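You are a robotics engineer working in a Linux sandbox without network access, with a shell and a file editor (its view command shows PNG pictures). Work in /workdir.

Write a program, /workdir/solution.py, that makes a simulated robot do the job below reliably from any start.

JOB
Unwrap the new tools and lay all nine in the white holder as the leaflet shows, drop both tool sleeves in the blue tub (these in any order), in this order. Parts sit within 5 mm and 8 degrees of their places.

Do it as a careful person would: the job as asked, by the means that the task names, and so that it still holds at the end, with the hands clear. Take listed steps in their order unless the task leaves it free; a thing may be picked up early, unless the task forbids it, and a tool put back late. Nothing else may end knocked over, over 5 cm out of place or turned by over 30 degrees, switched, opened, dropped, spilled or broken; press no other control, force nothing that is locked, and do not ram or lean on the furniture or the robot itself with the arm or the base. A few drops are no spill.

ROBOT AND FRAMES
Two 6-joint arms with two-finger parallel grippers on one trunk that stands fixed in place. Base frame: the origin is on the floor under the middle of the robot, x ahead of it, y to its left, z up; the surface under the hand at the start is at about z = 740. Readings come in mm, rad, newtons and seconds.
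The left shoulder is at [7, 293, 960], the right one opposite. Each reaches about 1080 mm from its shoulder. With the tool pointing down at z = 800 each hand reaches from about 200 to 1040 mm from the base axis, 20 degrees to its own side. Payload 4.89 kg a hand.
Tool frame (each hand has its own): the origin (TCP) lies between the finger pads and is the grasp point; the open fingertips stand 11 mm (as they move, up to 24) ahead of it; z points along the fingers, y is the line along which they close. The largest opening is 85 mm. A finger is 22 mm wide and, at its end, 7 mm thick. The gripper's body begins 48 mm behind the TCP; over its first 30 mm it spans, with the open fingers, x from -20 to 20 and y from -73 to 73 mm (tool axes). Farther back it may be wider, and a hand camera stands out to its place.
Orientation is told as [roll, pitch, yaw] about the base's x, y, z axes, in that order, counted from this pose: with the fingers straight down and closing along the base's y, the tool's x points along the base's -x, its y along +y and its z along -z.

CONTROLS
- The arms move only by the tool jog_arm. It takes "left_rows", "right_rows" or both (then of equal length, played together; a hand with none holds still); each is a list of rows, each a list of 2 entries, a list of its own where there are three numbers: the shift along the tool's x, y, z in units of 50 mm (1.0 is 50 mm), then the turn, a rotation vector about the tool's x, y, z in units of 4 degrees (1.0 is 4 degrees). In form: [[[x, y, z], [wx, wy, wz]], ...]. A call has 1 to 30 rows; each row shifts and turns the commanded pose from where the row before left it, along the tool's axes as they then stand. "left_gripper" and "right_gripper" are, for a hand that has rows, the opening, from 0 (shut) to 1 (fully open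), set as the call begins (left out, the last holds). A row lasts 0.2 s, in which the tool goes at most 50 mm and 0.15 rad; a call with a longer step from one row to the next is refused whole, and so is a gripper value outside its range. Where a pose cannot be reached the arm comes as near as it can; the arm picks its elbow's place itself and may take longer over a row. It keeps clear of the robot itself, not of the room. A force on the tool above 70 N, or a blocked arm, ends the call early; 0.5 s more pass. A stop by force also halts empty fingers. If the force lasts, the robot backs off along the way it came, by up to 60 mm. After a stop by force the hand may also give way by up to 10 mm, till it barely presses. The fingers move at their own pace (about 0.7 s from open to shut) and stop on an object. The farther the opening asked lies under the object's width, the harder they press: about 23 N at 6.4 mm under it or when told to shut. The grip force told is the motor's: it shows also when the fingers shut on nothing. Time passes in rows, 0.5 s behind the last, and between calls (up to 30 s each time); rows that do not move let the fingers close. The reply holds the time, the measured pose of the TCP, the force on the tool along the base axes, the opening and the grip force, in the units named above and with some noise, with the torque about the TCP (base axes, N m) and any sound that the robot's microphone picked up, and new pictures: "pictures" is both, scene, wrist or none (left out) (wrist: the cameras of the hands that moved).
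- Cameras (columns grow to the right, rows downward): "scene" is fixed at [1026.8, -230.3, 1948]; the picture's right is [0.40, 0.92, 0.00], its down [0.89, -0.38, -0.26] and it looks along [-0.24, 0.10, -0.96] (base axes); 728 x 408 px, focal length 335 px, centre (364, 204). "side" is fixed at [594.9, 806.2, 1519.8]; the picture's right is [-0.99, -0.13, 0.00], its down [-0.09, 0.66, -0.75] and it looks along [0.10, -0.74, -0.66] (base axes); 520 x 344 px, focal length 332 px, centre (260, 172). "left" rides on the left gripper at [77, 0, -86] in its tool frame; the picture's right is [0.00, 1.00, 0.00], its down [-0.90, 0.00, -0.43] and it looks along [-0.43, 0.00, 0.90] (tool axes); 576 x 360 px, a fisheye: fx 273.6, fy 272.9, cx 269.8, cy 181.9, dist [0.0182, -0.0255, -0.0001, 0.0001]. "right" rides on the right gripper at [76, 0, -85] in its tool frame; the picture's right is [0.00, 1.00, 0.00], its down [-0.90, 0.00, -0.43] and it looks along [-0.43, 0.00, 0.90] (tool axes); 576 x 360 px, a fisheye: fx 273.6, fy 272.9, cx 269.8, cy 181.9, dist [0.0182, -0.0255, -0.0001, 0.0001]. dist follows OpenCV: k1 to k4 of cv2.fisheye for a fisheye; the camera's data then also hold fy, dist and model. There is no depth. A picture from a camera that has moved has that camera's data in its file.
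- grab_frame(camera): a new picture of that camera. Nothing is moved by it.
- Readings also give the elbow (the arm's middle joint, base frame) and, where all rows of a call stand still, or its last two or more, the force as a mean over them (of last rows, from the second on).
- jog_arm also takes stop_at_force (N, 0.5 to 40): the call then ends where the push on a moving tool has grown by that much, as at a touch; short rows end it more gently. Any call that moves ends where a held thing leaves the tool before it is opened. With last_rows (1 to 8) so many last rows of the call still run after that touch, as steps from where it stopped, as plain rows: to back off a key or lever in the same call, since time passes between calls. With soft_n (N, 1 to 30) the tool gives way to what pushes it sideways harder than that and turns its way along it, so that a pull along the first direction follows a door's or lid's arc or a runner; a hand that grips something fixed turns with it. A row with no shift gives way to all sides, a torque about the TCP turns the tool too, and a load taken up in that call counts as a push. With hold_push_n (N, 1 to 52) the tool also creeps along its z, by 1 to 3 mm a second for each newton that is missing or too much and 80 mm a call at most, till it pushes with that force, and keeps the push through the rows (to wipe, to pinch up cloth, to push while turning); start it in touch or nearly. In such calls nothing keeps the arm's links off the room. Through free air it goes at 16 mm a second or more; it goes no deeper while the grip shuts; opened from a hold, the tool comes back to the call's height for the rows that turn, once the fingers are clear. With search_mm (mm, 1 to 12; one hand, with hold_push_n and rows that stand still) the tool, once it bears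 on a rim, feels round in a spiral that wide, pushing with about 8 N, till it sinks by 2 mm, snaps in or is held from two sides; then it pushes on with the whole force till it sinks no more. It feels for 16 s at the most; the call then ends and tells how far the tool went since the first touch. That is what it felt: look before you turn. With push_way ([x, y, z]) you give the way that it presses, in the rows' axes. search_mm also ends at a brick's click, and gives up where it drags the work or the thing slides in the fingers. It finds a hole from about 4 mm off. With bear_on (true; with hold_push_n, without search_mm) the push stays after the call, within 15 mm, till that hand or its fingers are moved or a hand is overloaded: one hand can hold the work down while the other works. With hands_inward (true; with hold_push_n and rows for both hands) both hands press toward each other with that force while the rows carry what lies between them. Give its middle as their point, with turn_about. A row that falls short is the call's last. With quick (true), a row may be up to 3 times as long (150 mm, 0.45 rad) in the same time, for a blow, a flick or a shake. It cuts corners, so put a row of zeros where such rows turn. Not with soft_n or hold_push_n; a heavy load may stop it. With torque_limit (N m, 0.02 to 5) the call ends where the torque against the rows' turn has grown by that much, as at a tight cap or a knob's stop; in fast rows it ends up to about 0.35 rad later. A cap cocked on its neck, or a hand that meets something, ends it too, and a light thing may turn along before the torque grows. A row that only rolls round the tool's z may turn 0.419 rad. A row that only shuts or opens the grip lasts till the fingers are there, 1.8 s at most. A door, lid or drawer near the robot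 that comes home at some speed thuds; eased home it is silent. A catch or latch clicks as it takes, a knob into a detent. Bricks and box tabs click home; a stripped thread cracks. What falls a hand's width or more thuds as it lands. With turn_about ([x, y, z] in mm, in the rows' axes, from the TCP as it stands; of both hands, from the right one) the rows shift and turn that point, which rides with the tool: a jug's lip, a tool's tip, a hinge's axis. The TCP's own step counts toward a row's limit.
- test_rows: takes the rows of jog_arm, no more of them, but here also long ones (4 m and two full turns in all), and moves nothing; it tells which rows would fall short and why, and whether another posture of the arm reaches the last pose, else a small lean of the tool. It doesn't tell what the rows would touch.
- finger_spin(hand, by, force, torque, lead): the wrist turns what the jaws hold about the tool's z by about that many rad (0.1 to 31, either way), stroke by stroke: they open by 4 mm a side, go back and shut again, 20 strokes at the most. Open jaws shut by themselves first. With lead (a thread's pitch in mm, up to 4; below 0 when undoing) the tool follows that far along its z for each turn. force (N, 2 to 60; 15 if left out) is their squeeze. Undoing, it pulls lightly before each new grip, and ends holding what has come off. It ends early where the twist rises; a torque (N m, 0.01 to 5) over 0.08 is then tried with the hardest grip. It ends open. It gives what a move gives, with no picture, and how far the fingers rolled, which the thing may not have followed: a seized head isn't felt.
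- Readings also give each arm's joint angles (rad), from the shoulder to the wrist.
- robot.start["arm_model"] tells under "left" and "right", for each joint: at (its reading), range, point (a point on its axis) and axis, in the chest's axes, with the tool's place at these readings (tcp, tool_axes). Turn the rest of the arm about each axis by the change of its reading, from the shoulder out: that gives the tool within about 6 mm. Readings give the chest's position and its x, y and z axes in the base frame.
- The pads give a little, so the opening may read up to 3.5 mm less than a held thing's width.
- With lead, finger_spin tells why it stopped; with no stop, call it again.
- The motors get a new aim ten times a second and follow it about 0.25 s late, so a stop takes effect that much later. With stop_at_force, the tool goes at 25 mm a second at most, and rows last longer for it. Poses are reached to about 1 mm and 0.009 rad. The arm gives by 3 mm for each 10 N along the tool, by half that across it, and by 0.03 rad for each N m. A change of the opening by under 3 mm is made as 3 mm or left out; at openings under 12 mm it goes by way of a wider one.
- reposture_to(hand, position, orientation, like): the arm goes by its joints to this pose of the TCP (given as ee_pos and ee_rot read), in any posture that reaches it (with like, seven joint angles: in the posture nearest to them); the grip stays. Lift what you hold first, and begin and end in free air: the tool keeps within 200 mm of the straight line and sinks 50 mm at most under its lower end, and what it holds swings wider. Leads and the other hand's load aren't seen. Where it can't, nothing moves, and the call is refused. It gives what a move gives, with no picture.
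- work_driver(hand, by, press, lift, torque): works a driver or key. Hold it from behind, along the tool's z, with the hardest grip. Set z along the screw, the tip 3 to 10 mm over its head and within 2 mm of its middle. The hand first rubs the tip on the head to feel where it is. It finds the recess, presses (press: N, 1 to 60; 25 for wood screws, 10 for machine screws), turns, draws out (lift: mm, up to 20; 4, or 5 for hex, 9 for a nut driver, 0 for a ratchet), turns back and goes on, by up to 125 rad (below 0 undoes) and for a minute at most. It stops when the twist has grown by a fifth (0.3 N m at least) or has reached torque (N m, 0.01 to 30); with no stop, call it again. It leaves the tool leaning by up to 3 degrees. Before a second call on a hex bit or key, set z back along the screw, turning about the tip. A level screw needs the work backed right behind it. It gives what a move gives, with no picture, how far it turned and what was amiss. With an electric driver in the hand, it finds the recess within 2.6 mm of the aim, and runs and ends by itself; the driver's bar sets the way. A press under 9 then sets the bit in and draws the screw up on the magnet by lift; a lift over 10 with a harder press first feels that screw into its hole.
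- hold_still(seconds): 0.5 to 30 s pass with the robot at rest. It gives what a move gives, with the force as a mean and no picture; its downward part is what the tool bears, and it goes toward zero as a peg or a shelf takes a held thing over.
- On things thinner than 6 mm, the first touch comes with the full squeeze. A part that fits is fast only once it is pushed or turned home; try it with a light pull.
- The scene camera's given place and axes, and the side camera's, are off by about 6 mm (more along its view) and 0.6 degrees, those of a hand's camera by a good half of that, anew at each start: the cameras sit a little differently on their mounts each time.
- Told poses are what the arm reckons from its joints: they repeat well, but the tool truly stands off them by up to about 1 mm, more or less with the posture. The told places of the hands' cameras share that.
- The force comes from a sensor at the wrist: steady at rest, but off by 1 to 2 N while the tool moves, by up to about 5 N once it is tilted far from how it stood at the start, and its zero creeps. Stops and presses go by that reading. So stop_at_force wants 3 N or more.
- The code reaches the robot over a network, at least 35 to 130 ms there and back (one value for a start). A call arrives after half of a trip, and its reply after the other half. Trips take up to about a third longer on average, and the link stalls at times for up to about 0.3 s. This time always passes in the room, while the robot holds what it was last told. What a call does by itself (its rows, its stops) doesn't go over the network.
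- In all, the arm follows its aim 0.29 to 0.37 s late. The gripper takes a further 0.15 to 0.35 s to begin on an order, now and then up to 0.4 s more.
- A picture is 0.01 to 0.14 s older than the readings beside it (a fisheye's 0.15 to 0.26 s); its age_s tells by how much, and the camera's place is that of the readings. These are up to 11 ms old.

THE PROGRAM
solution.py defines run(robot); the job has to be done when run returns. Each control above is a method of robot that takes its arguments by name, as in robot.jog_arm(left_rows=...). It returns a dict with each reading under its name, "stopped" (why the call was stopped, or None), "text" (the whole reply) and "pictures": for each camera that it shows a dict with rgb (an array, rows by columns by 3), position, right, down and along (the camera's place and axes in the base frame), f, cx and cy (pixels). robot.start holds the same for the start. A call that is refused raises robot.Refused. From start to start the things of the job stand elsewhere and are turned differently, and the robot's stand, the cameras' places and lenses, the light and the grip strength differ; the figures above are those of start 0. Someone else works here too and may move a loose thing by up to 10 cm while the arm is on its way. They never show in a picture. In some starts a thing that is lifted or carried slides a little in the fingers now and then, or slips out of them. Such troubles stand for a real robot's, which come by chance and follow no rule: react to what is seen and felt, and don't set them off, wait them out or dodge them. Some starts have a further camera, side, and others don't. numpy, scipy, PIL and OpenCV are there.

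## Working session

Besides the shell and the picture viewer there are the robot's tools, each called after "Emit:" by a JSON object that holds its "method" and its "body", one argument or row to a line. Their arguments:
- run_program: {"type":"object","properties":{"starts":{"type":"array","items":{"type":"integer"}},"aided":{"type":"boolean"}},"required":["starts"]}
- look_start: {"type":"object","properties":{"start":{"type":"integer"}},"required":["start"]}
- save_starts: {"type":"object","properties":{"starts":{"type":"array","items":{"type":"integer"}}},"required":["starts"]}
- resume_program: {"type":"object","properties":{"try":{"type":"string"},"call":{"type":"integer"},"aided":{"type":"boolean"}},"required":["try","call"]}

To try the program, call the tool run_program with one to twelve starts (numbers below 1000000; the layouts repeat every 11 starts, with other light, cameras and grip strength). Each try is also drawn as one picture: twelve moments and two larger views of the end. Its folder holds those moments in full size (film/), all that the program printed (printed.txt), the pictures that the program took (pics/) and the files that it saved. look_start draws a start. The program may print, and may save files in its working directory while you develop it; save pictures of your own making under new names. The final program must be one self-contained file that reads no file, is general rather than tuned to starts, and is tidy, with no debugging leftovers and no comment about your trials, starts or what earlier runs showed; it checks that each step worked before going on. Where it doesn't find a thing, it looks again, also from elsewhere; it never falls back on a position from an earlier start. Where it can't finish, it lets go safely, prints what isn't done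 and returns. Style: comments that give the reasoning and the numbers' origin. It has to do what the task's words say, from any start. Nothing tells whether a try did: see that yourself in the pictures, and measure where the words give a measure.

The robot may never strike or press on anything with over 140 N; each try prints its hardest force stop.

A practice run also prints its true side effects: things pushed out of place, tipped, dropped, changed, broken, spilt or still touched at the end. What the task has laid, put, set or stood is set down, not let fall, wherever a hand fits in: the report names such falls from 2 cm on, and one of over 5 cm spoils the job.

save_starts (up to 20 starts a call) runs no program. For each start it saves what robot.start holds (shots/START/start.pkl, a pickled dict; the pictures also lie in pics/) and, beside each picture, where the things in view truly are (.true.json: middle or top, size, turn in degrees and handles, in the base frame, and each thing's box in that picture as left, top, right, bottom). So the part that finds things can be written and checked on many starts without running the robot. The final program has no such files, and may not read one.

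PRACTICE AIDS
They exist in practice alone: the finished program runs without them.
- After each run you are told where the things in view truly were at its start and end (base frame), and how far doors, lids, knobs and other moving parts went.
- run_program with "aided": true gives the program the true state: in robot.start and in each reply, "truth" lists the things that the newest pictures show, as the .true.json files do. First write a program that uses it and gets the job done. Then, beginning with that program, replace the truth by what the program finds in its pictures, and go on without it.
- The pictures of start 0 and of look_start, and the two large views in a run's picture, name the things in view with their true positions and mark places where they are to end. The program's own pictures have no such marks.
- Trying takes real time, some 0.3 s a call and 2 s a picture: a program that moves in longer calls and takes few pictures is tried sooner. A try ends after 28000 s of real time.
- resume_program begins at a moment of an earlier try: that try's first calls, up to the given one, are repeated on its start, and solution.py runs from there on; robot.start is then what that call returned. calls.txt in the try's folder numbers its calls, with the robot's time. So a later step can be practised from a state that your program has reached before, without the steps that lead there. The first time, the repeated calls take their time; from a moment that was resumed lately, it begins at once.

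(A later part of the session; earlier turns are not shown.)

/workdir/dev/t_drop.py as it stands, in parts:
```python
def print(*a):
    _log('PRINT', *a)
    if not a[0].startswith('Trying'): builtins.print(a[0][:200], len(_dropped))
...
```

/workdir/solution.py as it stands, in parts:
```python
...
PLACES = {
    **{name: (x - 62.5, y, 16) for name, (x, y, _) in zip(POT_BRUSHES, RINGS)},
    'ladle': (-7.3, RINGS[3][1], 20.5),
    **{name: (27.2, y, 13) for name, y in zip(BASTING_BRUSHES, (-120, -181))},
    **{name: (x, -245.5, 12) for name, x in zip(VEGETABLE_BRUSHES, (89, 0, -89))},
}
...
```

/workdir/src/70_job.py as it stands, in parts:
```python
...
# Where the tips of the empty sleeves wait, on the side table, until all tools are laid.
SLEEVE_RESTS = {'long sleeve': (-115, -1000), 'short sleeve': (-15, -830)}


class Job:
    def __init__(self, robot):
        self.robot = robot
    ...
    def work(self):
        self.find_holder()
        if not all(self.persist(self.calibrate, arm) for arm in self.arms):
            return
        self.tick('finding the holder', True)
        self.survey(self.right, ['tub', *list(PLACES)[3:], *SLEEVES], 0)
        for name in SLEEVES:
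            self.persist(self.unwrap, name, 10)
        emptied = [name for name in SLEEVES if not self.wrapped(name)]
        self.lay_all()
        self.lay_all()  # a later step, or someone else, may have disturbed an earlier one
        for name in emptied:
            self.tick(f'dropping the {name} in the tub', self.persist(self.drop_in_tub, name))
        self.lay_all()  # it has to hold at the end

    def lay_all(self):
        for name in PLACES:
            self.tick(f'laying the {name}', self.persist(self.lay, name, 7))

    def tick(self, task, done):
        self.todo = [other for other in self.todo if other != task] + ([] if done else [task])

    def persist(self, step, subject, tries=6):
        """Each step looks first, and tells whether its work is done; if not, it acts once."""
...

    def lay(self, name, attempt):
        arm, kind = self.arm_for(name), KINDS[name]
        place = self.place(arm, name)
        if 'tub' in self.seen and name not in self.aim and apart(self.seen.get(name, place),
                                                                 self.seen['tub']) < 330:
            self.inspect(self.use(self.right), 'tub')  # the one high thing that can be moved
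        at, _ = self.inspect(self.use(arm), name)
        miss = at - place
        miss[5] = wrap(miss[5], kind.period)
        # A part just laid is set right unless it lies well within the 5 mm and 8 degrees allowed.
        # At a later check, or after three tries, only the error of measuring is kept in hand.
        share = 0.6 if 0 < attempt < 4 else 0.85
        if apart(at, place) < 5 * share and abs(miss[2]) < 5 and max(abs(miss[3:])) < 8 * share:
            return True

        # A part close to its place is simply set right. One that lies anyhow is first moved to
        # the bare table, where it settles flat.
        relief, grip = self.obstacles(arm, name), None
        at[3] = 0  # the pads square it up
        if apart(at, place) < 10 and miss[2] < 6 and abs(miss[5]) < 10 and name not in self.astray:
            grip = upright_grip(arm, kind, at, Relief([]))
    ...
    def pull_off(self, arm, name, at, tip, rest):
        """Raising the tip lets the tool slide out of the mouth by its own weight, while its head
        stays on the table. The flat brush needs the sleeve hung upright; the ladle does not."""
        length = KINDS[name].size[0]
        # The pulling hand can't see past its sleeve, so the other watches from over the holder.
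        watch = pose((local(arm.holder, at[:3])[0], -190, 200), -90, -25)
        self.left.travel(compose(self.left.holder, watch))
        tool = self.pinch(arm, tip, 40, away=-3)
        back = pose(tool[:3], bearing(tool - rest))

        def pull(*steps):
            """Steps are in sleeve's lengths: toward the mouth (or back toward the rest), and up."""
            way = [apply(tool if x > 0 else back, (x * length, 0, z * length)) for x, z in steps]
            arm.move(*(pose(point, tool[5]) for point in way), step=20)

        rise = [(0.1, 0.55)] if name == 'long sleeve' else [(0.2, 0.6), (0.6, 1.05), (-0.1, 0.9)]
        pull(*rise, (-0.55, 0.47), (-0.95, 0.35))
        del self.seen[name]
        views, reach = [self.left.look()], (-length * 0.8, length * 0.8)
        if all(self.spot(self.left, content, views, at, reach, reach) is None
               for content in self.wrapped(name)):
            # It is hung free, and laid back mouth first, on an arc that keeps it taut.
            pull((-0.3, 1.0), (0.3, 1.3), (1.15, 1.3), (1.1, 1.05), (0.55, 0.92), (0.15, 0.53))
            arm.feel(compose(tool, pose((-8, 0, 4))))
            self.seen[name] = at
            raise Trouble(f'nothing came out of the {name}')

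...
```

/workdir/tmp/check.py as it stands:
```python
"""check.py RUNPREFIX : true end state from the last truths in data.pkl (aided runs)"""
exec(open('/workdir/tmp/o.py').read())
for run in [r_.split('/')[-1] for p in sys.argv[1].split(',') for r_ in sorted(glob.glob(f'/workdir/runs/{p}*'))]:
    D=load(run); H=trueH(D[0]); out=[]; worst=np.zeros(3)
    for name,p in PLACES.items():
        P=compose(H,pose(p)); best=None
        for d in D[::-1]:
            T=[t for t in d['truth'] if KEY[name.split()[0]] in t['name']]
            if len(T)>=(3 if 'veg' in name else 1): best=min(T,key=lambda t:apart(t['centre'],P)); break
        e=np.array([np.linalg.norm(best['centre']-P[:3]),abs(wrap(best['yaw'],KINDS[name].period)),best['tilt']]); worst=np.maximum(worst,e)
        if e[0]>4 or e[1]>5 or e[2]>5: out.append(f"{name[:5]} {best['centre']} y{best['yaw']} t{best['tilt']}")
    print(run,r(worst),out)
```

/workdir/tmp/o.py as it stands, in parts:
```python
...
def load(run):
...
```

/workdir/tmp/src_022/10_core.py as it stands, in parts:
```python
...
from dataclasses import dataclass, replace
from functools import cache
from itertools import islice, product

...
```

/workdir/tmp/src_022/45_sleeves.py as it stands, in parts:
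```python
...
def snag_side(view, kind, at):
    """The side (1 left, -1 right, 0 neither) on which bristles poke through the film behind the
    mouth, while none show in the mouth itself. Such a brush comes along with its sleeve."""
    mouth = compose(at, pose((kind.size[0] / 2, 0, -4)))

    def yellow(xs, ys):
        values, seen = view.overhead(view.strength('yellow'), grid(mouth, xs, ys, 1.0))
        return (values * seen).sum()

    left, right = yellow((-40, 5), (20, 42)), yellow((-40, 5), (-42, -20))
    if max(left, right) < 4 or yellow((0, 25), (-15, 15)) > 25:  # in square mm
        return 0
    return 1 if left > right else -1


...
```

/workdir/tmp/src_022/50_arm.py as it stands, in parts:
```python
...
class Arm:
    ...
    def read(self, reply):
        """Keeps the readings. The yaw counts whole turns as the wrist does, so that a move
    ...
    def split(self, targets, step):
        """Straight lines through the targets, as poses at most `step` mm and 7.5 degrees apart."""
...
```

```bash
cd /workdir && grep -nE "DROP|view v(4[0-8]) |> lay|> pick|> put" runs/022_start402/log.txt | sed -n '/v40/,/v48/p' | cut -c1-170; echo; grep -nE "DROP|view v(3[8-9]|4[0-1]) |> lay|> pick|> put" runs/022_start410/log.txt | sed -n '/v38/,/v41/p' | cut -c1-170; ls runs | grep 019 | head -20; python3 tmp/check.py 019
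```

```text
194: 286.5   668 c160    view v40 left [784.8, 139.9, 898.2, -0.1, 0.1, -0.3]
201: 286.5   669 c160  > lay green pot brush 0
203: 291.9   674 c163    view v41 left [788.8, 346.8, 886.0, -0.1, -0.3, 95.7]
209: 291.9   675 c163   > pick left green pot brush [789.3, 346.1, 753.2, 0.0, -4.0, 95.5] grip[789.3, 346.1, 767.2, 0.0, 0.0, 95.5]
213: 301.5   683 c166   > put left green pot brush [0.0, 0.0, -13.4, -0.0, -4.0, 0.0] [758.7, -30.9, 765.2, 0.0, 0.0, 0.1] True
215: 308.2   691 c168    DROP green pot brush 20 23 [758.4, -31.3, 816.8, 0.2, 3.9, -0.2]
219: 311.2   693 c170  > lay green pot brush 1
221: 314.3   696 c173    view v42 left [758.0, -31.2, 898.3, -0.2, 0.1, -0.3]
222: 316.8   699 c176    view v43 left [782.7, 43.6, 898.3, -0.2, 0.1, -0.3]
228: 320.2   703 c179    view v44 left [753.5, 0.4, 906.1, 0.1, -0.2, 4.6]
229: 322.7   706 c182    view v45 left [772.4, 77.2, 906.8, 0.2, -0.2, 4.1]
236: 322.7   707 c182    > pick left green pot brush [753.4, 0.7, 773.8, 0.0, -8.3, 4.1] grip[753.4, 0.7, 787.7, 0.0, 0.0, 4.1]
240: 332.2   716 c185    > put left green pot brush [0.0, 0.0, -14.4, 0.0, -8.3, 0.0] [843.4, 270.7, 753.2, 0.0, -4.0, 4.1] False
245: 342.5   729 c190  > lay green pot brush 2
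247: 345.8   733 c193    view v46 left [843.7, 270.8, 886.9, 0.1, 0.2, 4.1]
253: 345.8   733 c193   > pick left green pot brush [845.0, 269.9, 753.2, 0.0, -4.0, 13.3] grip[845.0, 269.9, 767.2, 0.0, 0.0, 13.3]
257: 355.5   741 c196   > put left green pot brush [0.0, 0.0, -13.8, 0.0, -4.0, 0.0] [758.7, -30.9, 765.2, 0.0, 0.0, 0.1] True
259: 361.7   750 c199     view v47 left [759.3, -31.1, 817.0, 0.0, 3.8, 0.3]
265: 368.6   759 c203  > lay green pot brush 3
267: 371.9   762 c206    view v48 left [759.8, -31.1, 897.3, 0.2, 0.3, 0.1]

212: 287.4   619 c167    view v38 left [758.4, 362.3, 898.7, -0.2, 0.2, -0.1]
213: 289.7   622 c170    view v39 left [782.7, 437.3, 898.4, -0.2, 0.2, -0.1]
221: 289.7   623 c170  > lay blue pot brush 0
223: 294.6   628 c173    view v40 left [671.4, 590.9, 885.8, -0.1, -0.1, 88.1]
230: 294.6   628 c173   > pick left blue pot brush [672.8, 591.5, 753.2, 0.0, -4.0, 88.1] grip[672.8, 591.5, 767.1, 0.0, 0.0, 88.1]
234: 303.7   636 c176   > put left blue pot brush [0.0, 0.0, -13.7, 0.0, -4.0, -0.0] [757.7, 265.9, 765.1, 0.0, 0.0, -0.1] True
236: 309.0   643 c178    DROP blue pot brush 14 21 [745.7, 314.9, 815.8, 0.4, 3.4, 13.1]
240: 311.8   647 c180  > lay blue pot brush 1
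242: 314.6   650 c183    view v41 left [744.7, 314.9, 897.7, -0.3, 0.0, 13.1]
019_start200
019_start201
019_start202
019_start203
019_start204
019_start205
019_start206
019_start207
019_start208
019_start209
019_start210
019_start200 [2.0, 0.0, 0.0] []
019_start201 [2.4, 1.0, 0.0] []
019_start202 [2.4, 1.0, 0.0] []
019_start203 [2.4, 1.0, 0.0] []
019_start204 [1.5, 0.0, 0.0] []
019_start205 [1.8, 1.0, 0.0] []
019_start206 [1.8, 0.0, 0.0] []
019_start207 [2.4, 1.0, 180.0] ['cream [683.0, -194.0, 763.0] y1.0 t180']
019_start208 [2.8, 1.0, 0.0] []
019_start209 [2.4, 1.0, 0.0] []
019_start210 [1.5, 1.0, 0.0] []
```

```bash
cd /workdir && cat > tmp/flip.py <<'EOF'
exec(open('/workdir/tmp/o.py').read())
for run in [r_.split('/')[-1] for p in sys.argv[1].split(',') for r_ in sorted(glob.glob(f'/workdir/runs/{p}*'))]:
    try: D=load(run)
    except FileNotFoundError: continue
    seq=[]
    for d in D:
        for t in d['truth']:
            if 'cream' in t['name']:
                f=t['tilt']>90
                if not seq or seq[-1][0]!=f: seq.append((f,d['n'],d['subject'],d['stack'][-1:] ))
    print(run,int(run.split('start')[1])%11,seq[1:] if seq and not seq[0][0] else seq)
EOF
python3 tmp/flip.py 016,017,019,020,021,022 2>&1 | awk '$2==9 || $3!="[]"' | cut -c1-200; ls runs | cut -c1-3 | uniq -c; df -h /workdir | tail -1
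```

```text
016_start42 9 []
017_start108 9 []
017_start119 9 []
017_start130 9 []
017_start141 9 []
017_start152 9 []
017_start163 9 []
017_start174 9 []
017_start185 9 []
017_start86 9 []
017_start97 9 []
019_start207 9 [(True, 40, 'short sleeve', ['survey'])]
020_start218 9 []
020_start229 9 []
020_start240 9 []
020_start251 9 []
021_start207 9 []
021_start251 9 []
021_start262 9 []
021_start273 9 []
021_start284 9 []
021_start295 9 []
021_start306 9 []
021_start317 9 []
021_start328 9 []
021_start339 9 []
022_start404 8 [(True, 63, 'cream basting brush', ['inspect'])]
022_start405 9 []
      1 002
      1 003
      1 004
      4 005
      3 006
      3 007
      6 008
      6 010
      7 011
      7 012
      3 013
     11 014
      1 015
     11 016
     10 017
     10 018
     11 019
     11 020
     10 021
     11 022
/dev/vda        252G  8.7G   73G  11% /
```

```bash
cd /workdir && python3 - <<'EOF'
import re
def sub(path, old, new):
    s=open(path).read(); assert s.count(old)==1, (path, old, s.count(old)); open(path,'w').write(s.replace(old,new))
J='src/70_job.py'
sub('src/10_core.py','from functools import cache\n','from functools import cache, partial\n')
sub(J,'''SLEEVE_RESTS = {'long sleeve': (-115, -1000), 'short sleeve': (-15, -830)}
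''','''SLEEVE_RESTS = {'long sleeve': (-115, -1000), 'short sleeve': (-15, -830)}
# Shares of the 5 mm and 8 degrees allowed: what is aimed for, and what will do. The latter leaves
# just the error of measuring in hand.
NEAT, PASSABLE = 0.6, 0.85
''')
sub(J,'''        self.lay_all()
        self.lay_all()  # a later step, or someone else, may have disturbed an earlier one
''','''        self.lay_all(NEAT)
        self.lay_all(NEAT)  # a later step, or someone else, may have disturbed an earlier one
''')
sub(J,'''        self.lay_all()  # it has to hold at the end

    def lay_all(self):
        for name in PLACES:
            self.tick(f'laying the {name}', self.persist(self.lay, name, 7))
''','''        self.lay_all(PASSABLE)  # it has to hold at the end

    def lay_all(self, share):
        for name in PLACES:
            self.tick(f'laying the {name}', self.persist(partial(self.lay, share=share), name, 7))
''')
sub(J,'''    def lay(self, name, attempt):
        arm, kind''','''    def lay(self, name, attempt, share):
        """Looks whether a part lies within a share of the allowance; if not, moves it once."""
        arm, kind''')
sub(J,'''        # A part just laid is set right unless it lies well within the 5 mm and 8 degrees allowed.
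        # At a later check, or after three tries, only the error of measuring is kept in hand.
        share = 0.6 if 0 < attempt < 4 else 0.85
''','''        share = share if attempt < 4 else PASSABLE
''')
sub(J,'''        rise = [(0.1, 0.55)] if''','''        # The tip rises on an arc about the tool's head, and then draws back, sinking, until the
        # mouth is past the end of the handle.
        rise = [(0.1, 0.55)] if''')
sub('src/45_sleeves.py','''    left, right = yellow((-40, 5), (20, 42)), yellow((-40, 5), (-42, -20))
    if max(left, right) < 4 or yellow((0, 25), (-15, 15)) > 25:  # in square mm
''','''    # In square mm: a few caught bristles already cover 4, a tuft in the mouth far more than 25.
    left, right = yellow((-40, 5), (20, 42)), yellow((-40, 5), (-42, -20))
    if max(left, right) < 4 or yellow((0, 25), (-15, 15)) > 25:
''')
EOF
cat dev/t_drop.py | head -30; ./mk.sh final; awk 'length>100' solution.py | wc -l; grep -niE "start [0-9]|layout|trial|run [0-9]|earlier|debug|truth|aided" solution.py
rm -rf tmp/src_023; cp -r src tmp/src_023
```

```text
def print(*a):
    _log('PRINT', *a)
    if not a[0].startswith('Trying'): builtins.print(a[0][:200], len(_dropped))
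_LIMIT[:] = [2800, 6000]
_dropped = []
_move = Arm.move
def _mv(self, *targets, opening=None, step=40.0):
    name = _S.get('subject')
    if _S['stack'][-1:] == ['put'] and step == 25 and name not in _dropped:
        rng = np.random.default_rng(int(abs(_S['job'].robot.start['left_ee_pos'][0]) * 10) + _S['calls'])
        if rng.random() < 0.6 and len(targets) > 6:
            _dropped.append(name)
            k = int(rng.integers(len(targets) // 3, len(targets) - 1))
            _move(self, *targets[:k], step=step)
            try: _move(self, *targets[k:k + 4], step=step, opening=self.width + 8)
            except Trouble: pass
            _log('DROP', name, k, len(targets), _f(self.pose))
            raise Trouble('test drop')
    return _move(self, *targets, opening=opening, step=step)
Arm.move = _mv
1536 solution.py
0
1051:        self.lay_all(NEAT)  # a later step, or someone else, may have disturbed an earlier one
```

Emit:
{"method": "run_program", "body": {
  "starts": [1000,1001,1002,1003,1004,1005,1006,1007,1008,1009,1010],
  "aided": false
}}

```text
start 1000: the program ran to its end; ended at 738 s after 468 calls; force stops 0; side effects: none; picture: runs/023_start1000/film.png
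truly, at the start (base frame, mm): blue-handled pot brush middle [572.0, 485.0, 754.0], turned 92.0 degrees; green-handled pot brush middle [693.0, 513.0, 754.0], turned 87.0 degrees; orange-handled pot brush middle [803.0, 491.0, 754.0], turned 85.0 degrees; gravy ladle middle [563.0, -342.0, 746.0], turned 90.0 degrees; cream basting brush middle [753.0, -447.0, 746.0], turned 3.0 degrees; red basting brush middle [738.0, -313.0, 746.0], turned 86.0 degrees; teal vegetable brush middle [822.0, -247.0, 752.0], turned -82.0 degrees; teal vegetable brush middle [913.0, -248.0, 752.0], turned -164.0 degrees; teal vegetable brush middle [905.0, -444.0, 752.0], turned 102.0 degrees; tool sleeve middle [563.0, -355.0, 746.0]; blue tub middle [890.0, -55.0, 777.0], turned -90.0 degrees; tool sleeve middle [663.0, -324.0, 745.0]
truly, at the end (base frame, mm): blue-handled pot brush middle [659.0, 216.0, 766.0], turned 0.0 degrees; green-handled pot brush middle [659.0, 120.0, 766.0], turned 0.0 degrees; orange-handled pot brush middle [658.0, 312.0, 766.0], turned 0.0 degrees; gravy ladle middle [646.0, 33.0, 771.0], turned 0.0 degrees; cream basting brush middle [681.0, -94.0, 763.0], turned 0.0 degrees; red basting brush middle [681.0, -33.0, 763.0], turned 0.0 degrees; teal vegetable brush middle [744.0, -159.0, 762.0], turned 0.0 degrees; teal vegetable brush middle [656.0, -159.0, 762.0], turned -180.0 degrees; teal vegetable brush middle [566.0, -158.0, 762.0], turned 180.0 degrees; tool sleeve middle [867.0, -37.0, 755.0]; blue tub middle [890.0, -55.0, 777.0], turned -90.0 degrees; tool sleeve middle [920.0, -43.0, 765.0]; tea towel middle [842.0, -618.0, 760.0], its own corners [[954.0, -693.0, 769.0], [954.0, -544.0, 745.0], [741.0, -544.0, 745.0], [732.0, -689.0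, 764.0]], 25% lying open
All done.

start 1001: the program ran to its end; ended at 761 s after 484 calls; force stops 0; side effects: none; picture: runs/023_start1001/film.png
truly, at the start (base frame, mm): blue-handled pot brush middle [620.0, 331.0, 754.0], turned 87.0 degrees; green-handled pot brush middle [740.0, 350.0, 754.0], turned 90.0 degrees; orange-handled pot brush middle [881.0, 369.0, 754.0], turned 84.0 degrees; gravy ladle middle [613.0, -492.0, 746.0], turned 90.0 degrees; cream basting brush middle [709.0, -440.0, 746.0], turned 89.0 degrees; red basting brush middle [785.0, -510.0, 746.0], turned 84.0 degrees; teal vegetable brush middle [941.0, -345.0, 752.0], turned 175.0 degrees; teal vegetable brush middle [895.0, -474.0, 752.0], turned -117.0 degrees; teal vegetable brush middle [1063.0, -536.0, 752.0], turned 40.0 degrees; tool sleeve middle [613.0, -505.0, 746.0]; blue tub middle [1054.0, -187.0, 777.0], turned -163.0 degrees; tool sleeve middle [713.0, -474.0, 746.0]
truly, at the end (base frame, mm): blue-handled pot brush middle [708.0, 66.0, 766.0], turned 0.0 degrees; green-handled pot brush middle [708.0, -30.0, 766.0], turned 0.0 degrees; orange-handled pot brush middle [708.0, 161.0, 766.0], turned 0.0 degrees; gravy ladle middle [700.0, -117.0, 770.0], turned 0.0 degrees; cream basting brush middle [734.0, -245.0, 763.0], turned 0.0 degrees; red basting brush middle [731.0, -183.0, 763.0], turned -1.0 degrees; teal vegetable brush middle [793.0, -309.0, 762.0], turned -179.0 degrees; teal vegetable brush middle [704.0, -309.0, 762.0], turned -179.0 degrees; teal vegetable brush middle [615.0, -308.0, 762.0], turned 0.0 degrees; tool sleeve middle [1061.0, -159.0, 758.0]; blue tub middle [1054.0, -187.0, 777.0], turned -163.0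 degrees; tool sleeve middle [1073.0, -198.0, 758.0]
All done.

start 1002: the program ran to its end; ended at 832 s after 526 calls; force stops 0; side effects: none; picture: runs/023_start1002/film.png
truly, at the start (base frame, mm): blue-handled pot brush middle [567.0, 490.0, 754.0], turned 89.0 degrees; green-handled pot brush middle [684.0, 519.0, 754.0], turned 82.0 degrees; orange-handled pot brush middle [810.0, 521.0, 754.0], turned 87.0 degrees; gravy ladle middle [563.0, -343.0, 746.0], turned 90.0 degrees; red basting brush middle [738.0, -344.0, 746.0], turned 84.0 degrees; teal vegetable brush middle [841.0, -271.0, 752.0], turned 25.0 degrees; teal vegetable brush middle [920.0, -479.0, 752.0], turned 164.0 degrees; teal vegetable brush middle [749.0, -471.0, 752.0], turned -178.0 degrees; tool sleeve middle [563.0, -355.0, 746.0]; blue tub middle [1020.0, -62.0, 777.0], turned -12.0 degrees; tool sleeve middle [663.0, -325.0, 745.0]
truly, at the end (base frame, mm): blue-handled pot brush middle [659.0, 215.0, 766.0], turned 0.0 degrees; green-handled pot brush middle [659.0, 119.0, 766.0], turned 0.0 degrees; orange-handled pot brush middle [658.0, 311.0, 766.0], turned 0.0 degrees; gravy ladle middle [646.0, 33.0, 771.0], turned 0.0 degrees; cream basting brush middle [682.0, -95.0, 763.0], turned 0.0 degrees; red basting brush middle [681.0, -34.0, 763.0], turned 0.0 degrees; teal vegetable brush middle [566.0, -159.0, 762.0], turned 0.0 degrees; teal vegetable brush middle [656.0, -159.0, 762.0], turned 180.0 degrees; teal vegetable brush middle [744.0, -159.0, 762.0], turned -180.0 degrees; tool sleeve middle [1028.0, -70.0, 756.0]; blue tub middle [1020.0, -62.0, 777.0], turned -12.0 degrees; tool sleeve middle [1010.0, -93.0, 763.0]; tea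 towel middle [841.0, -618.0, 760.0], its own corners [[954.0, -693.0, 769.0], [954.0, -544.0, 745.0], [740.0, -544.0, 745.0], [732.0, -689.0, 764.0]], 25% lying open; white towel tub middle [843.0, -620.0, 765.0], turned -90.0 degrees
Trying again: the left arm stopped: stopped in row 10 (left hand): the held thing left the tool; the commanded pose is now the measured one
Trying again: the right arm stopped: stopped in row 21 (right hand): the held thing left the tool; the commanded pose is now the measured one
All done.

start 1003: the program ran to its end; ended at 937 s after 596 calls; force stops 0; side effects: none; picture: runs/023_start1003/film.png
truly, at the start (base frame, mm): blue-handled pot brush middle [611.0, 526.0, 754.0], turned 98.0 degrees; green-handled pot brush middle [729.0, 492.0, 754.0], turned 89.0 degrees; orange-handled pot brush middle [853.0, 483.0, 754.0], turned 86.0 degrees; gravy ladle middle [613.0, -342.0, 746.0], turned 90.0 degrees; cream basting brush middle [712.0, -301.0, 746.0], turned 86.0 degrees; red basting brush middle [828.0, -292.0, 746.0], turned 77.0 degrees; teal vegetable brush middle [1009.0, -241.0, 752.0], turned -53.0 degrees; teal vegetable brush middle [936.0, -418.0, 752.0], turned -29.0 degrees; teal vegetable brush middle [767.0, -450.0, 752.0], turned 169.0 degrees; tool sleeve middle [613.0, -355.0, 746.0]; blue tub middle [931.0, -37.0, 777.0], turned -90.0 degrees; tool sleeve middle [713.0, -324.0, 745.0]; tea towel middle [892.0, -618.0, 760.0], its own corners [[1004.0, -693.0, 769.0], [1004.0, -544.0, 745.0], [791.0, -544.0, 745.0], [782.0, -689.0, 764.0]], 25% lying open
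truly, at the end (base frame, mm): blue-handled pot brush middle [709.0, 215.0, 766.0], turned -1.0 degrees; green-handled pot brush middle [709.0, 119.0, 766.0], turned 0.0 degrees; orange-handled pot brush middle [708.0, 311.0, 766.0], turned 0.0 degrees; gravy ladle middle [697.0, 33.0, 771.0], turned 0.0 degrees; cream basting brush middle [732.0, -94.0, 763.0], turned 0.0 degrees; red basting brush middle [731.0, -34.0, 763.0], turned 0.0 degrees; teal vegetable brush middle [617.0, -157.0, 762.0], turned 0.0 degrees; teal vegetable brush middle [706.0, -156.0, 762.0], turned 5.0 degrees; teal vegetable brush middle [795.0, -158.0, 762.0], turned -180.0 degrees; tool sleeve middle [916.0, -20.0, 754.0]; blue tub middle [931.0, -37.0, 777.0], turned -90.0 degrees; tool sleeve middle [939.0, -15.0, 767.0]
Trying again: the right arm stopped: stopped in row 6 (right hand): the held thing left the tool; the commanded pose is now the measured one
Trying again: the right arm stopped: stopped in row 3 (right hand): the held thing left the tool; the commanded pose is now the measured one
Trying again: the right arm stopped: stopped in row 4 (right hand): the held thing left the tool; the commanded pose is now the measured one
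Trying again: the right arm stopped: stopped in row 7 (right hand): the held thing left the tool; the commanded pose is now the measured one
All done.

start 1004: the program ran to its end; ended at 818 s after 520 calls; force stops 0; side effects: none; picture: runs/023_start1004/film.png
truly, at the start (base frame, mm): blue-handled pot brush middle [673.0, 592.0, 754.0], turned 88.0 degrees; green-handled pot brush middle [786.0, 546.0, 754.0], turned 84.0 degrees; orange-handled pot brush middle [917.0, 496.0, 754.0], turned 85.0 degrees; gravy ladle middle [663.0, -292.0, 746.0], turned 90.0 degrees; cream basting brush middle [902.0, -432.0, 746.0], turned 8.0 degrees; red basting brush middle [827.0, -248.0, 746.0], turned 87.0 degrees; teal vegetable brush middle [930.0, -197.0, 752.0], turned -174.0 degrees; teal vegetable brush middle [1024.0, -259.0, 752.0], turned 102.0 degrees; teal vegetable brush middle [1056.0, -388.0, 752.0], turned -134.0 degrees; tool sleeve middle [663.0, -305.0, 746.0]; blue tub middle [1039.0, -9.0, 777.0], turned -100.0 degrees; tool sleeve middle [763.0, -274.0, 745.0]
truly, at the end (base frame, mm): blue-handled pot brush middle [758.0, 266.0, 766.0], turned 0.0 degrees; green-handled pot brush middle [759.0, 169.0, 766.0], turned 0.0 degrees; orange-handled pot brush middle [760.0, 362.0, 766.0], turned 0.0 degrees; gravy ladle middle [750.0, 83.0, 770.0], turned 0.0 degrees; cream basting brush middle [782.0, -44.0, 763.0], turned 0.0 degrees; red basting brush middle [781.0, 16.0, 763.0], turned -1.0 degrees; teal vegetable brush middle [844.0, -108.0, 762.0], turned -180.0 degrees; teal vegetable brush middle [756.0, -109.0, 762.0], turned 180.0 degrees; teal vegetable brush middle [666.0, -108.0, 762.0], turned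 -180.0 degrees; tool sleeve middle [1036.0, -3.0, 759.0]; blue tub middle [1039.0, -9.0, 777.0], turned -100.0 degrees; tool sleeve middle [1077.0, -36.0, 761.0]
Trying again: the fingers did not get hold of the cream basting brush
All done.

start 1005: the program ran to its end; ended at 1237 s after 774 calls; force stops 1, the hardest at 88 N; side effects: none; picture: runs/023_start1005/film.png
truly, at the start (base frame, mm): blue-handled pot brush middle [505.0, 470.0, 754.0], turned 88.0 degrees; green-handled pot brush middle [617.0, 519.0, 754.0], turned 89.0 degrees; orange-handled pot brush middle [807.0, 458.0, 754.0], turned 95.0 degrees; gravy ladle middle [513.0, -342.0, 746.0], turned 90.0 degrees; cream basting brush middle [615.0, -307.0, 746.0], turned 85.0 degrees; red basting brush middle [698.0, -314.0, 746.0], turned 91.0 degrees; teal vegetable brush middle [929.0, -277.0, 752.0], turned 167.0 degrees; teal vegetable brush middle [791.0, -356.0, 752.0], turned 78.0 degrees; teal vegetable brush middle [738.0, -458.0, 752.0], turned -88.0 degrees; tool sleeve middle [513.0, -355.0, 746.0]; blue tub middle [936.0, -146.0, 777.0], turned -176.0 degrees; tool sleeve middle [613.0, -325.0, 745.0]; tea towel middle [792.0, -618.0, 760.0], its own corners [[904.0, -693.0, 769.0], [904.0, -544.0, 745.0], [691.0, -544.0, 745.0], [682.0, -689.0, 764.0]], 25% lying open; white towel tub middle [793.0, -620.0, 765.0], turned -90.0 degrees
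truly, at the end (base frame, mm): blue-handled pot brush middle [607.0, 215.0, 766.0], turned 0.0 degrees; green-handled pot brush middle [608.0, 119.0, 766.0], turned 0.0 degrees; orange-handled pot brush middle [608.0, 310.0, 766.0], turned 0.0 degrees; gravy ladle middle [598.0, 34.0, 770.0], turned 0.0 degrees; cream basting brush middle [632.0, -93.0, 763.0], turned 1.0 degrees; red basting brush middle [632.0, -34.0, 763.0], turned 1.0 degrees; teal vegetable brush middle [694.0, -159.0, 762.0], turned -180.0 degrees; teal vegetable brush middle [515.0, -157.0, 762.0], turned 1.0 degrees; teal vegetable brush middle [604.0, -158.0, 762.0], turned 0.0 degrees; tool sleeve middle [945.0, -123.0, 754.0]; blue tub middle [936.0, -146.0, 777.0], turned -176.0 degrees; tool sleeve middle [952.0, -164.0, 763.0]; tea towel middle [792.0, -618.0, 760.0], its own corners [[904.0, -693.0, 769.0], [904.0, -544.0, 745.0], [691.0, -544.0, 745.0], [682.0, -689.0, 764.0]], 25% lying open; white towel tub middle [793.0, -620.0, 765.0], turned -90.0 degrees
Trying again: the right arm stopped: stopped in row 5 (right hand): the held thing left the tool; the commanded pose is now the measured one
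Trying again: the fingers closed to 0 mm on the sleeve
Trying again: the right arm stopped: stopped in row 6 (right hand): the held thing left the tool; the commanded pose is now the measured one
Trying again: the right arm stopped: stopped in row 5 (right hand): the held thing left the tool; the commanded pose is now the measured one
Trying again: the right arm stopped: stopped in row 5 (right hand): the held thing left the tool; the commanded pose is now the measured one
Trying again: the right arm stopped: stopped in row 19 (right hand): the held thing left the tool; the commanded pose is now the measured one
Trying again: the right arm stopped: stopped in row 10 (right hand): the force on the tool passed its limit at 88 N (the readings are from after the stop); the commanded pose is now the measured one
Trying again: the cream basting brush slipped out
Trying again: the fingers did not get hold of the vegetable brush 2
All done.

start 1006: the program ran to its end; ended at 750 s after 471 calls; force stops 0; side effects: none; picture: runs/023_start1006/film.png
truly, at the start (base frame, mm): blue-handled pot brush middle [609.0, 498.0, 754.0], turned 94.0 degrees; green-handled pot brush middle [734.0, 533.0, 754.0], turned 98.0 degrees; orange-handled pot brush middle [849.0, 514.0, 754.0], turned 92.0 degrees; gravy ladle middle [613.0, -343.0, 746.0], turned 90.0 degrees; cream basting brush middle [744.0, -458.0, 746.0], turned -170.0 degrees; red basting brush middle [785.0, -307.0, 746.0], turned 100.0 degrees; teal vegetable brush middle [937.0, -293.0, 752.0], turned -7.0 degrees; teal vegetable brush middle [885.0, -462.0, 752.0], turned -179.0 degrees; teal vegetable brush middle [968.0, -370.0, 752.0], turned 175.0 degrees; tool sleeve middle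 [613.0, -355.0, 746.0]; blue tub middle [1081.0, -132.0, 777.0], turned 160.0 degrees; tool sleeve middle [713.0, -325.0, 745.0]; tea towel middle [891.0, -618.0, 760.0], its own corners [[1004.0, -693.0, 769.0], [1004.0, -544.0, 745.0], [790.0, -544.0, 745.0], [782.0, -689.0, 764.0]], 25% lying open
truly, at the end (base frame, mm): blue-handled pot brush middle [708.0, 215.0, 766.0], turned -1.0 degrees; green-handled pot brush middle [708.0, 119.0, 766.0], turned 0.0 degrees; orange-handled pot brush middle [708.0, 311.0, 766.0], turned 0.0 degrees; gravy ladle middle [699.0, 33.0, 770.0], turned 0.0 degrees; cream basting brush middle [732.0, -94.0, 763.0], turned 0.0 degrees; red basting brush middle [730.0, -33.0, 763.0], turned 0.0 degrees; teal vegetable brush middle [615.0, -158.0, 762.0], turned 0.0 degrees; teal vegetable brush middle [793.0, -159.0, 762.0], turned 179.0 degrees; teal vegetable brush middle [704.0, -159.0, 762.0], turned 180.0 degrees; tool sleeve middle [1095.0, -119.0, 756.0]; blue tub middle [1081.0, -132.0, 777.0], turned 160.0 degrees; tool sleeve middle [1076.0, -158.0, 757.0]
All done.

start 1007: the program ran to its end; ended at 928 s after 562 calls; force stops 0; side effects: none; picture: runs/023_start1007/film.png
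truly, at the start (base frame, mm): blue-handled pot brush middle [653.0, 347.0, 754.0], turned 91.0 degrees; green-handled pot brush middle [788.0, 346.0, 754.0], turned 96.0 degrees; orange-handled pot brush middle [913.0, 311.0, 754.0], turned 97.0 degrees; gravy ladle middle [663.0, -493.0, 746.0], turned 90.0 degrees; red basting brush middle [867.0, -470.0, 746.0], turned 73.0 degrees; teal vegetable brush middle [1040.0, -552.0, 752.0], turned 174.0 degrees; teal vegetable brush middle [1004.0, -437.0, 752.0], turned 172.0 degrees; teal vegetable brush middle [957.0, -555.0, 752.0], turned 95.0 degrees; tool sleeve middle [663.0, -505.0, 746.0]; blue tub middle [1112.0, -252.0, 777.0], turned -154.0 degrees; tool sleeve middle [763.0, -482.0, 745.0]
truly, at the end (base frame, mm): blue-handled pot brush middle [757.0, 66.0, 766.0], turned 0.0 degrees; green-handled pot brush middle [759.0, -31.0, 766.0], turned 0.0 degrees; orange-handled pot brush middle [760.0, 161.0, 766.0], turned 0.0 degrees; gravy ladle middle [749.0, -118.0, 770.0], turned 0.0 degrees; cream basting brush middle [783.0, -245.0, 763.0], turned 0.0 degrees; red basting brush middle [782.0, -183.0, 763.0], turned 0.0 degrees; teal vegetable brush middle [844.0, -309.0, 762.0], turned -180.0 degrees; teal vegetable brush middle [666.0, -309.0, 762.0], turned -179.0 degrees; teal vegetable brush middle [755.0, -309.0, 762.0], turned -180.0 degrees; tool sleeve middle [1123.0, -235.0, 756.0]; blue tub middle [1112.0, -252.0, 777.0], turned -154.0 degrees; tool sleeve middle [1136.0, -275.0, 759.0]
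Trying again: the left arm stopped: stopped in row 6 (left hand): the held thing left the tool; the commanded pose is now the measured one
Trying again: the right arm stopped: stopped in row 5 (right hand): the held thing left the tool; the commanded pose is now the measured one
All done.

start 1008: the program ran to its end; ended at 939 s after 613 calls; force stops 0; side effects: none; picture: runs/023_start1008/film.png
truly, at the start (base frame, mm): blue-handled pot brush middle [662.0, 581.0, 754.0], turned 82.0 degrees; green-handled pot brush middle [784.0, 591.0, 754.0], turned 96.0 degrees; orange-handled pot brush middle [901.0, 530.0, 754.0], turned 94.0 degrees; gravy ladle middle [663.0, -293.0, 746.0], turned 90.0 degrees; cream basting brush middle [765.0, -245.0, 746.0], turned 94.0 degrees; red basting brush middle [894.0, -198.0, 746.0], turned 176.0 degrees; teal vegetable brush middle [1046.0, -199.0, 752.0], turned -36.0 degrees; teal vegetable brush middle [1021.0, -314.0, 752.0], turned 174.0 degrees; teal vegetable brush middle [890.0, -321.0, 752.0], turned -16.0 degrees; tool sleeve middle [663.0, -305.0, 746.0]; blue tub middle [982.0, -2.0, 777.0], turned -91.0 degrees; tool sleeve middle [762.0, -275.0, 746.0]
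truly, at the end (base frame, mm): blue-handled pot brush middle [758.0, 265.0, 766.0], turned 0.0 degrees; green-handled pot brush middle [759.0, 169.0, 766.0], turned 0.0 degrees; orange-handled pot brush middle [758.0, 361.0, 766.0], turned 0.0 degrees; gravy ladle middle [747.0, 83.0, 771.0], turned 0.0 degrees; cream basting brush middle [784.0, -45.0, 763.0], turned 0.0 degrees; red basting brush middle [782.0, 17.0, 763.0], turned 0.0 degrees; teal vegetable brush middle [665.0, -108.0, 762.0], turned 0.0 degrees; teal vegetable brush middle [756.0, -108.0, 762.0], turned -180.0 degrees; teal vegetable brush middle [844.0, -109.0, 762.0], turned 0.0 degrees; tool sleeve middle [968.0, -31.0, 756.0]; blue tub middle [982.0, -2.0, 777.0], turned -91.0 degrees; tool sleeve middle [1006.0, 2.0, 769.0]
Trying again: nothing came out of the long sleeve
Trying again: the fingers closed to 8 mm on the sleeve
Trying again: the fingers closed to 10 mm on the sleeve
Trying again: the end of the sleeve is not where it was seen
Trying again: the end of the sleeve is not where it was seen
Trying again: the end of the sleeve is not where it was seen
Trying again: the fingers did not get hold of the vegetable brush 3
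All done.

start 1009: the program ran to its end; ended at 745 s after 478 calls; force stops 0; side effects: none; picture: runs/023_start1009/film.png
truly, at the start (base frame, mm): blue-handled pot brush middle [556.0, 398.0, 754.0], turned 101.0 degrees; green-handled pot brush middle [687.0, 375.0, 754.0], turned 84.0 degrees; orange-handled pot brush middle [799.0, 414.0, 754.0], turned 92.0 degrees; gravy ladle middle [563.0, -442.0, 746.0], turned 90.0 degrees; cream basting brush middle [946.0, -401.0, 746.0], turned -84.0 degrees; red basting brush middle [694.0, -562.0, 746.0], turned 16.0 degrees; teal vegetable brush middle [746.0, -371.0, 752.0], turned 176.0 degrees; teal vegetable brush middle [824.0, -467.0, 752.0], turned 26.0 degrees; teal vegetable brush middle [940.0, -554.0, 752.0], turned 54.0 degrees; tool sleeve middle [563.0, -455.0, 746.0]; blue tub middle [891.0, -165.0, 777.0], turned -93.0 degrees; tool sleeve middle [663.0, -424.0, 745.0]
truly, at the end (base frame, mm): blue-handled pot brush middle [659.0, 116.0, 766.0], turned 0.0 degrees; green-handled pot brush middle [659.0, 20.0, 766.0], turned 0.0 degrees; orange-handled pot brush middle [659.0, 211.0, 766.0], turned 0.0 degrees; gravy ladle middle [647.0, -67.0, 771.0], turned 0.0 degrees; cream basting brush middle [682.0, -195.0, 763.0], turned 0.0 degrees; red basting brush middle [681.0, -133.0, 763.0], turned 0.0 degrees; teal vegetable brush middle [744.0, -259.0, 762.0], turned 180.0 degrees; teal vegetable brush middle [655.0, -259.0, 762.0], turned 0.0 degrees; teal vegetable brush middle [567.0, -259.0, 762.0], turned 3.0 degrees; tool sleeve middle [879.0, -150.0, 757.0]; blue tub middle [891.0, -165.0, 777.0], turned -93.0 degrees; tool sleeve middle [909.0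, -159.0, 764.0]
All done.

start 1010: the program ran to its end; ended at 759 s after 467 calls; force stops 0; side effects: none; picture: runs/023_start1010/film.png
truly, at the start (base frame, mm): blue-handled pot brush middle [555.0, 376.0, 754.0], turned 86.0 degrees; green-handled pot brush middle [690.0, 386.0, 754.0], turned 89.0 degrees; orange-handled pot brush middle [812.0, 381.0, 754.0], turned 90.0 degrees; gravy ladle middle [563.0, -443.0, 746.0], turned 90.0 degrees; cream basting brush middle [667.0, -423.0, 746.0], turned 84.0 degrees; red basting brush middle [702.0, -564.0, 746.0], turned -11.0 degrees; teal vegetable brush middle [763.0, -403.0, 752.0], turned 160.0 degrees; teal vegetable brush middle [888.0, -445.0, 752.0], turned -134.0 degrees; teal vegetable brush middle [877.0, -545.0, 752.0], turned 171.0 degrees; tool sleeve middle [563.0, -455.0, 746.0]; blue tub middle [1012.0, -184.0, 777.0], turned 51.0 degrees; tool sleeve middle [665.0, -427.0, 746.0]
truly, at the end (base frame, mm): blue-handled pot brush middle [658.0, 115.0, 766.0], turned 0.0 degrees; green-handled pot brush middle [659.0, 19.0, 766.0], turned -1.0 degrees; orange-handled pot brush middle [659.0, 211.0, 766.0], turned 0.0 degrees; gravy ladle middle [648.0, -67.0, 770.0], turned 0.0 degrees; cream basting brush middle [683.0, -195.0, 763.0], turned 0.0 degrees; red basting brush middle [681.0, -133.0, 763.0], turned 0.0 degrees; teal vegetable brush middle [656.0, -259.0, 762.0], turned -180.0 degrees; teal vegetable brush middle [566.0, -259.0, 762.0], turned -180.0 degrees; teal vegetable brush middle [744.0, -259.0, 762.0], turned 180.0 degrees; tool sleeve middle [1006.0, -163.0, 755.0]; blue tub middle [1012.0, -184.0, 777.0], turned 51.0 degrees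; tool sleeve middle [1039.0, -184.0, 761.0]
All done.
```

```bash
cd /workdir
ls runs/023_start1005 runs/023_start1005/film; ls runs/023_start1005/pics | wc -l; sed -n 1,12p runs/023_start1005/calls.txt | cut -c1-250; grep -n "88 N\|limit" runs/023_start1005/calls.txt | cut -c1-300; cat runs/023_start1005/printed.txt | cut -c1-150
```

```text
runs/023_start1005:
calls.txt
film
film.png
pics
printed.txt
solution.py

runs/023_start1005/film:
00_0s.png
01_41s.png
02_89s.png
03_141s.png
04_201s.png
05_286s.png
06_448s.png
07_616s.png
08_762s.png
09_892s.png
10_1102s.png
11_1237s.png
374
1 2.2 s jog_arm
2 4.1 s jog_arm
3 5.2 s hold_still
4 5.3 s grab_frame
5 6.8 s jog_arm
6 7.9 s hold_still
7 8.0 s grab_frame
8 9.3 s jog_arm
9 10.4 s hold_still
10 10.5 s grab_frame
11 13.6 s jog_arm
12 14.7 s hold_still
Trying again: the right arm stopped: stopped in row 5 (right hand): the held thing left the tool; the commanded pose is now the measured one
Trying again: the fingers closed to 0 mm on the sleeve
Trying again: the right arm stopped: stopped in row 6 (right hand): the held thing left the tool; the commanded pose is now the measured one
Trying again: the right arm stopped: stopped in row 5 (right hand): the held thing left the tool; the commanded pose is now the measured one
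Trying again: the right arm stopped: stopped in row 5 (right hand): the held thing left the tool; the commanded pose is now the measured one
Trying again: the right arm stopped: stopped in row 19 (right hand): the held thing left the tool; the commanded pose is now the measured one
Trying again: the right arm stopped: stopped in row 10 (right hand): the force on the tool passed its limit at 88 N (the readings are from after the s
Trying again: the cream basting brush slipped out
Trying again: the fingers did not get hold of the vegetable brush 2
All done.
```

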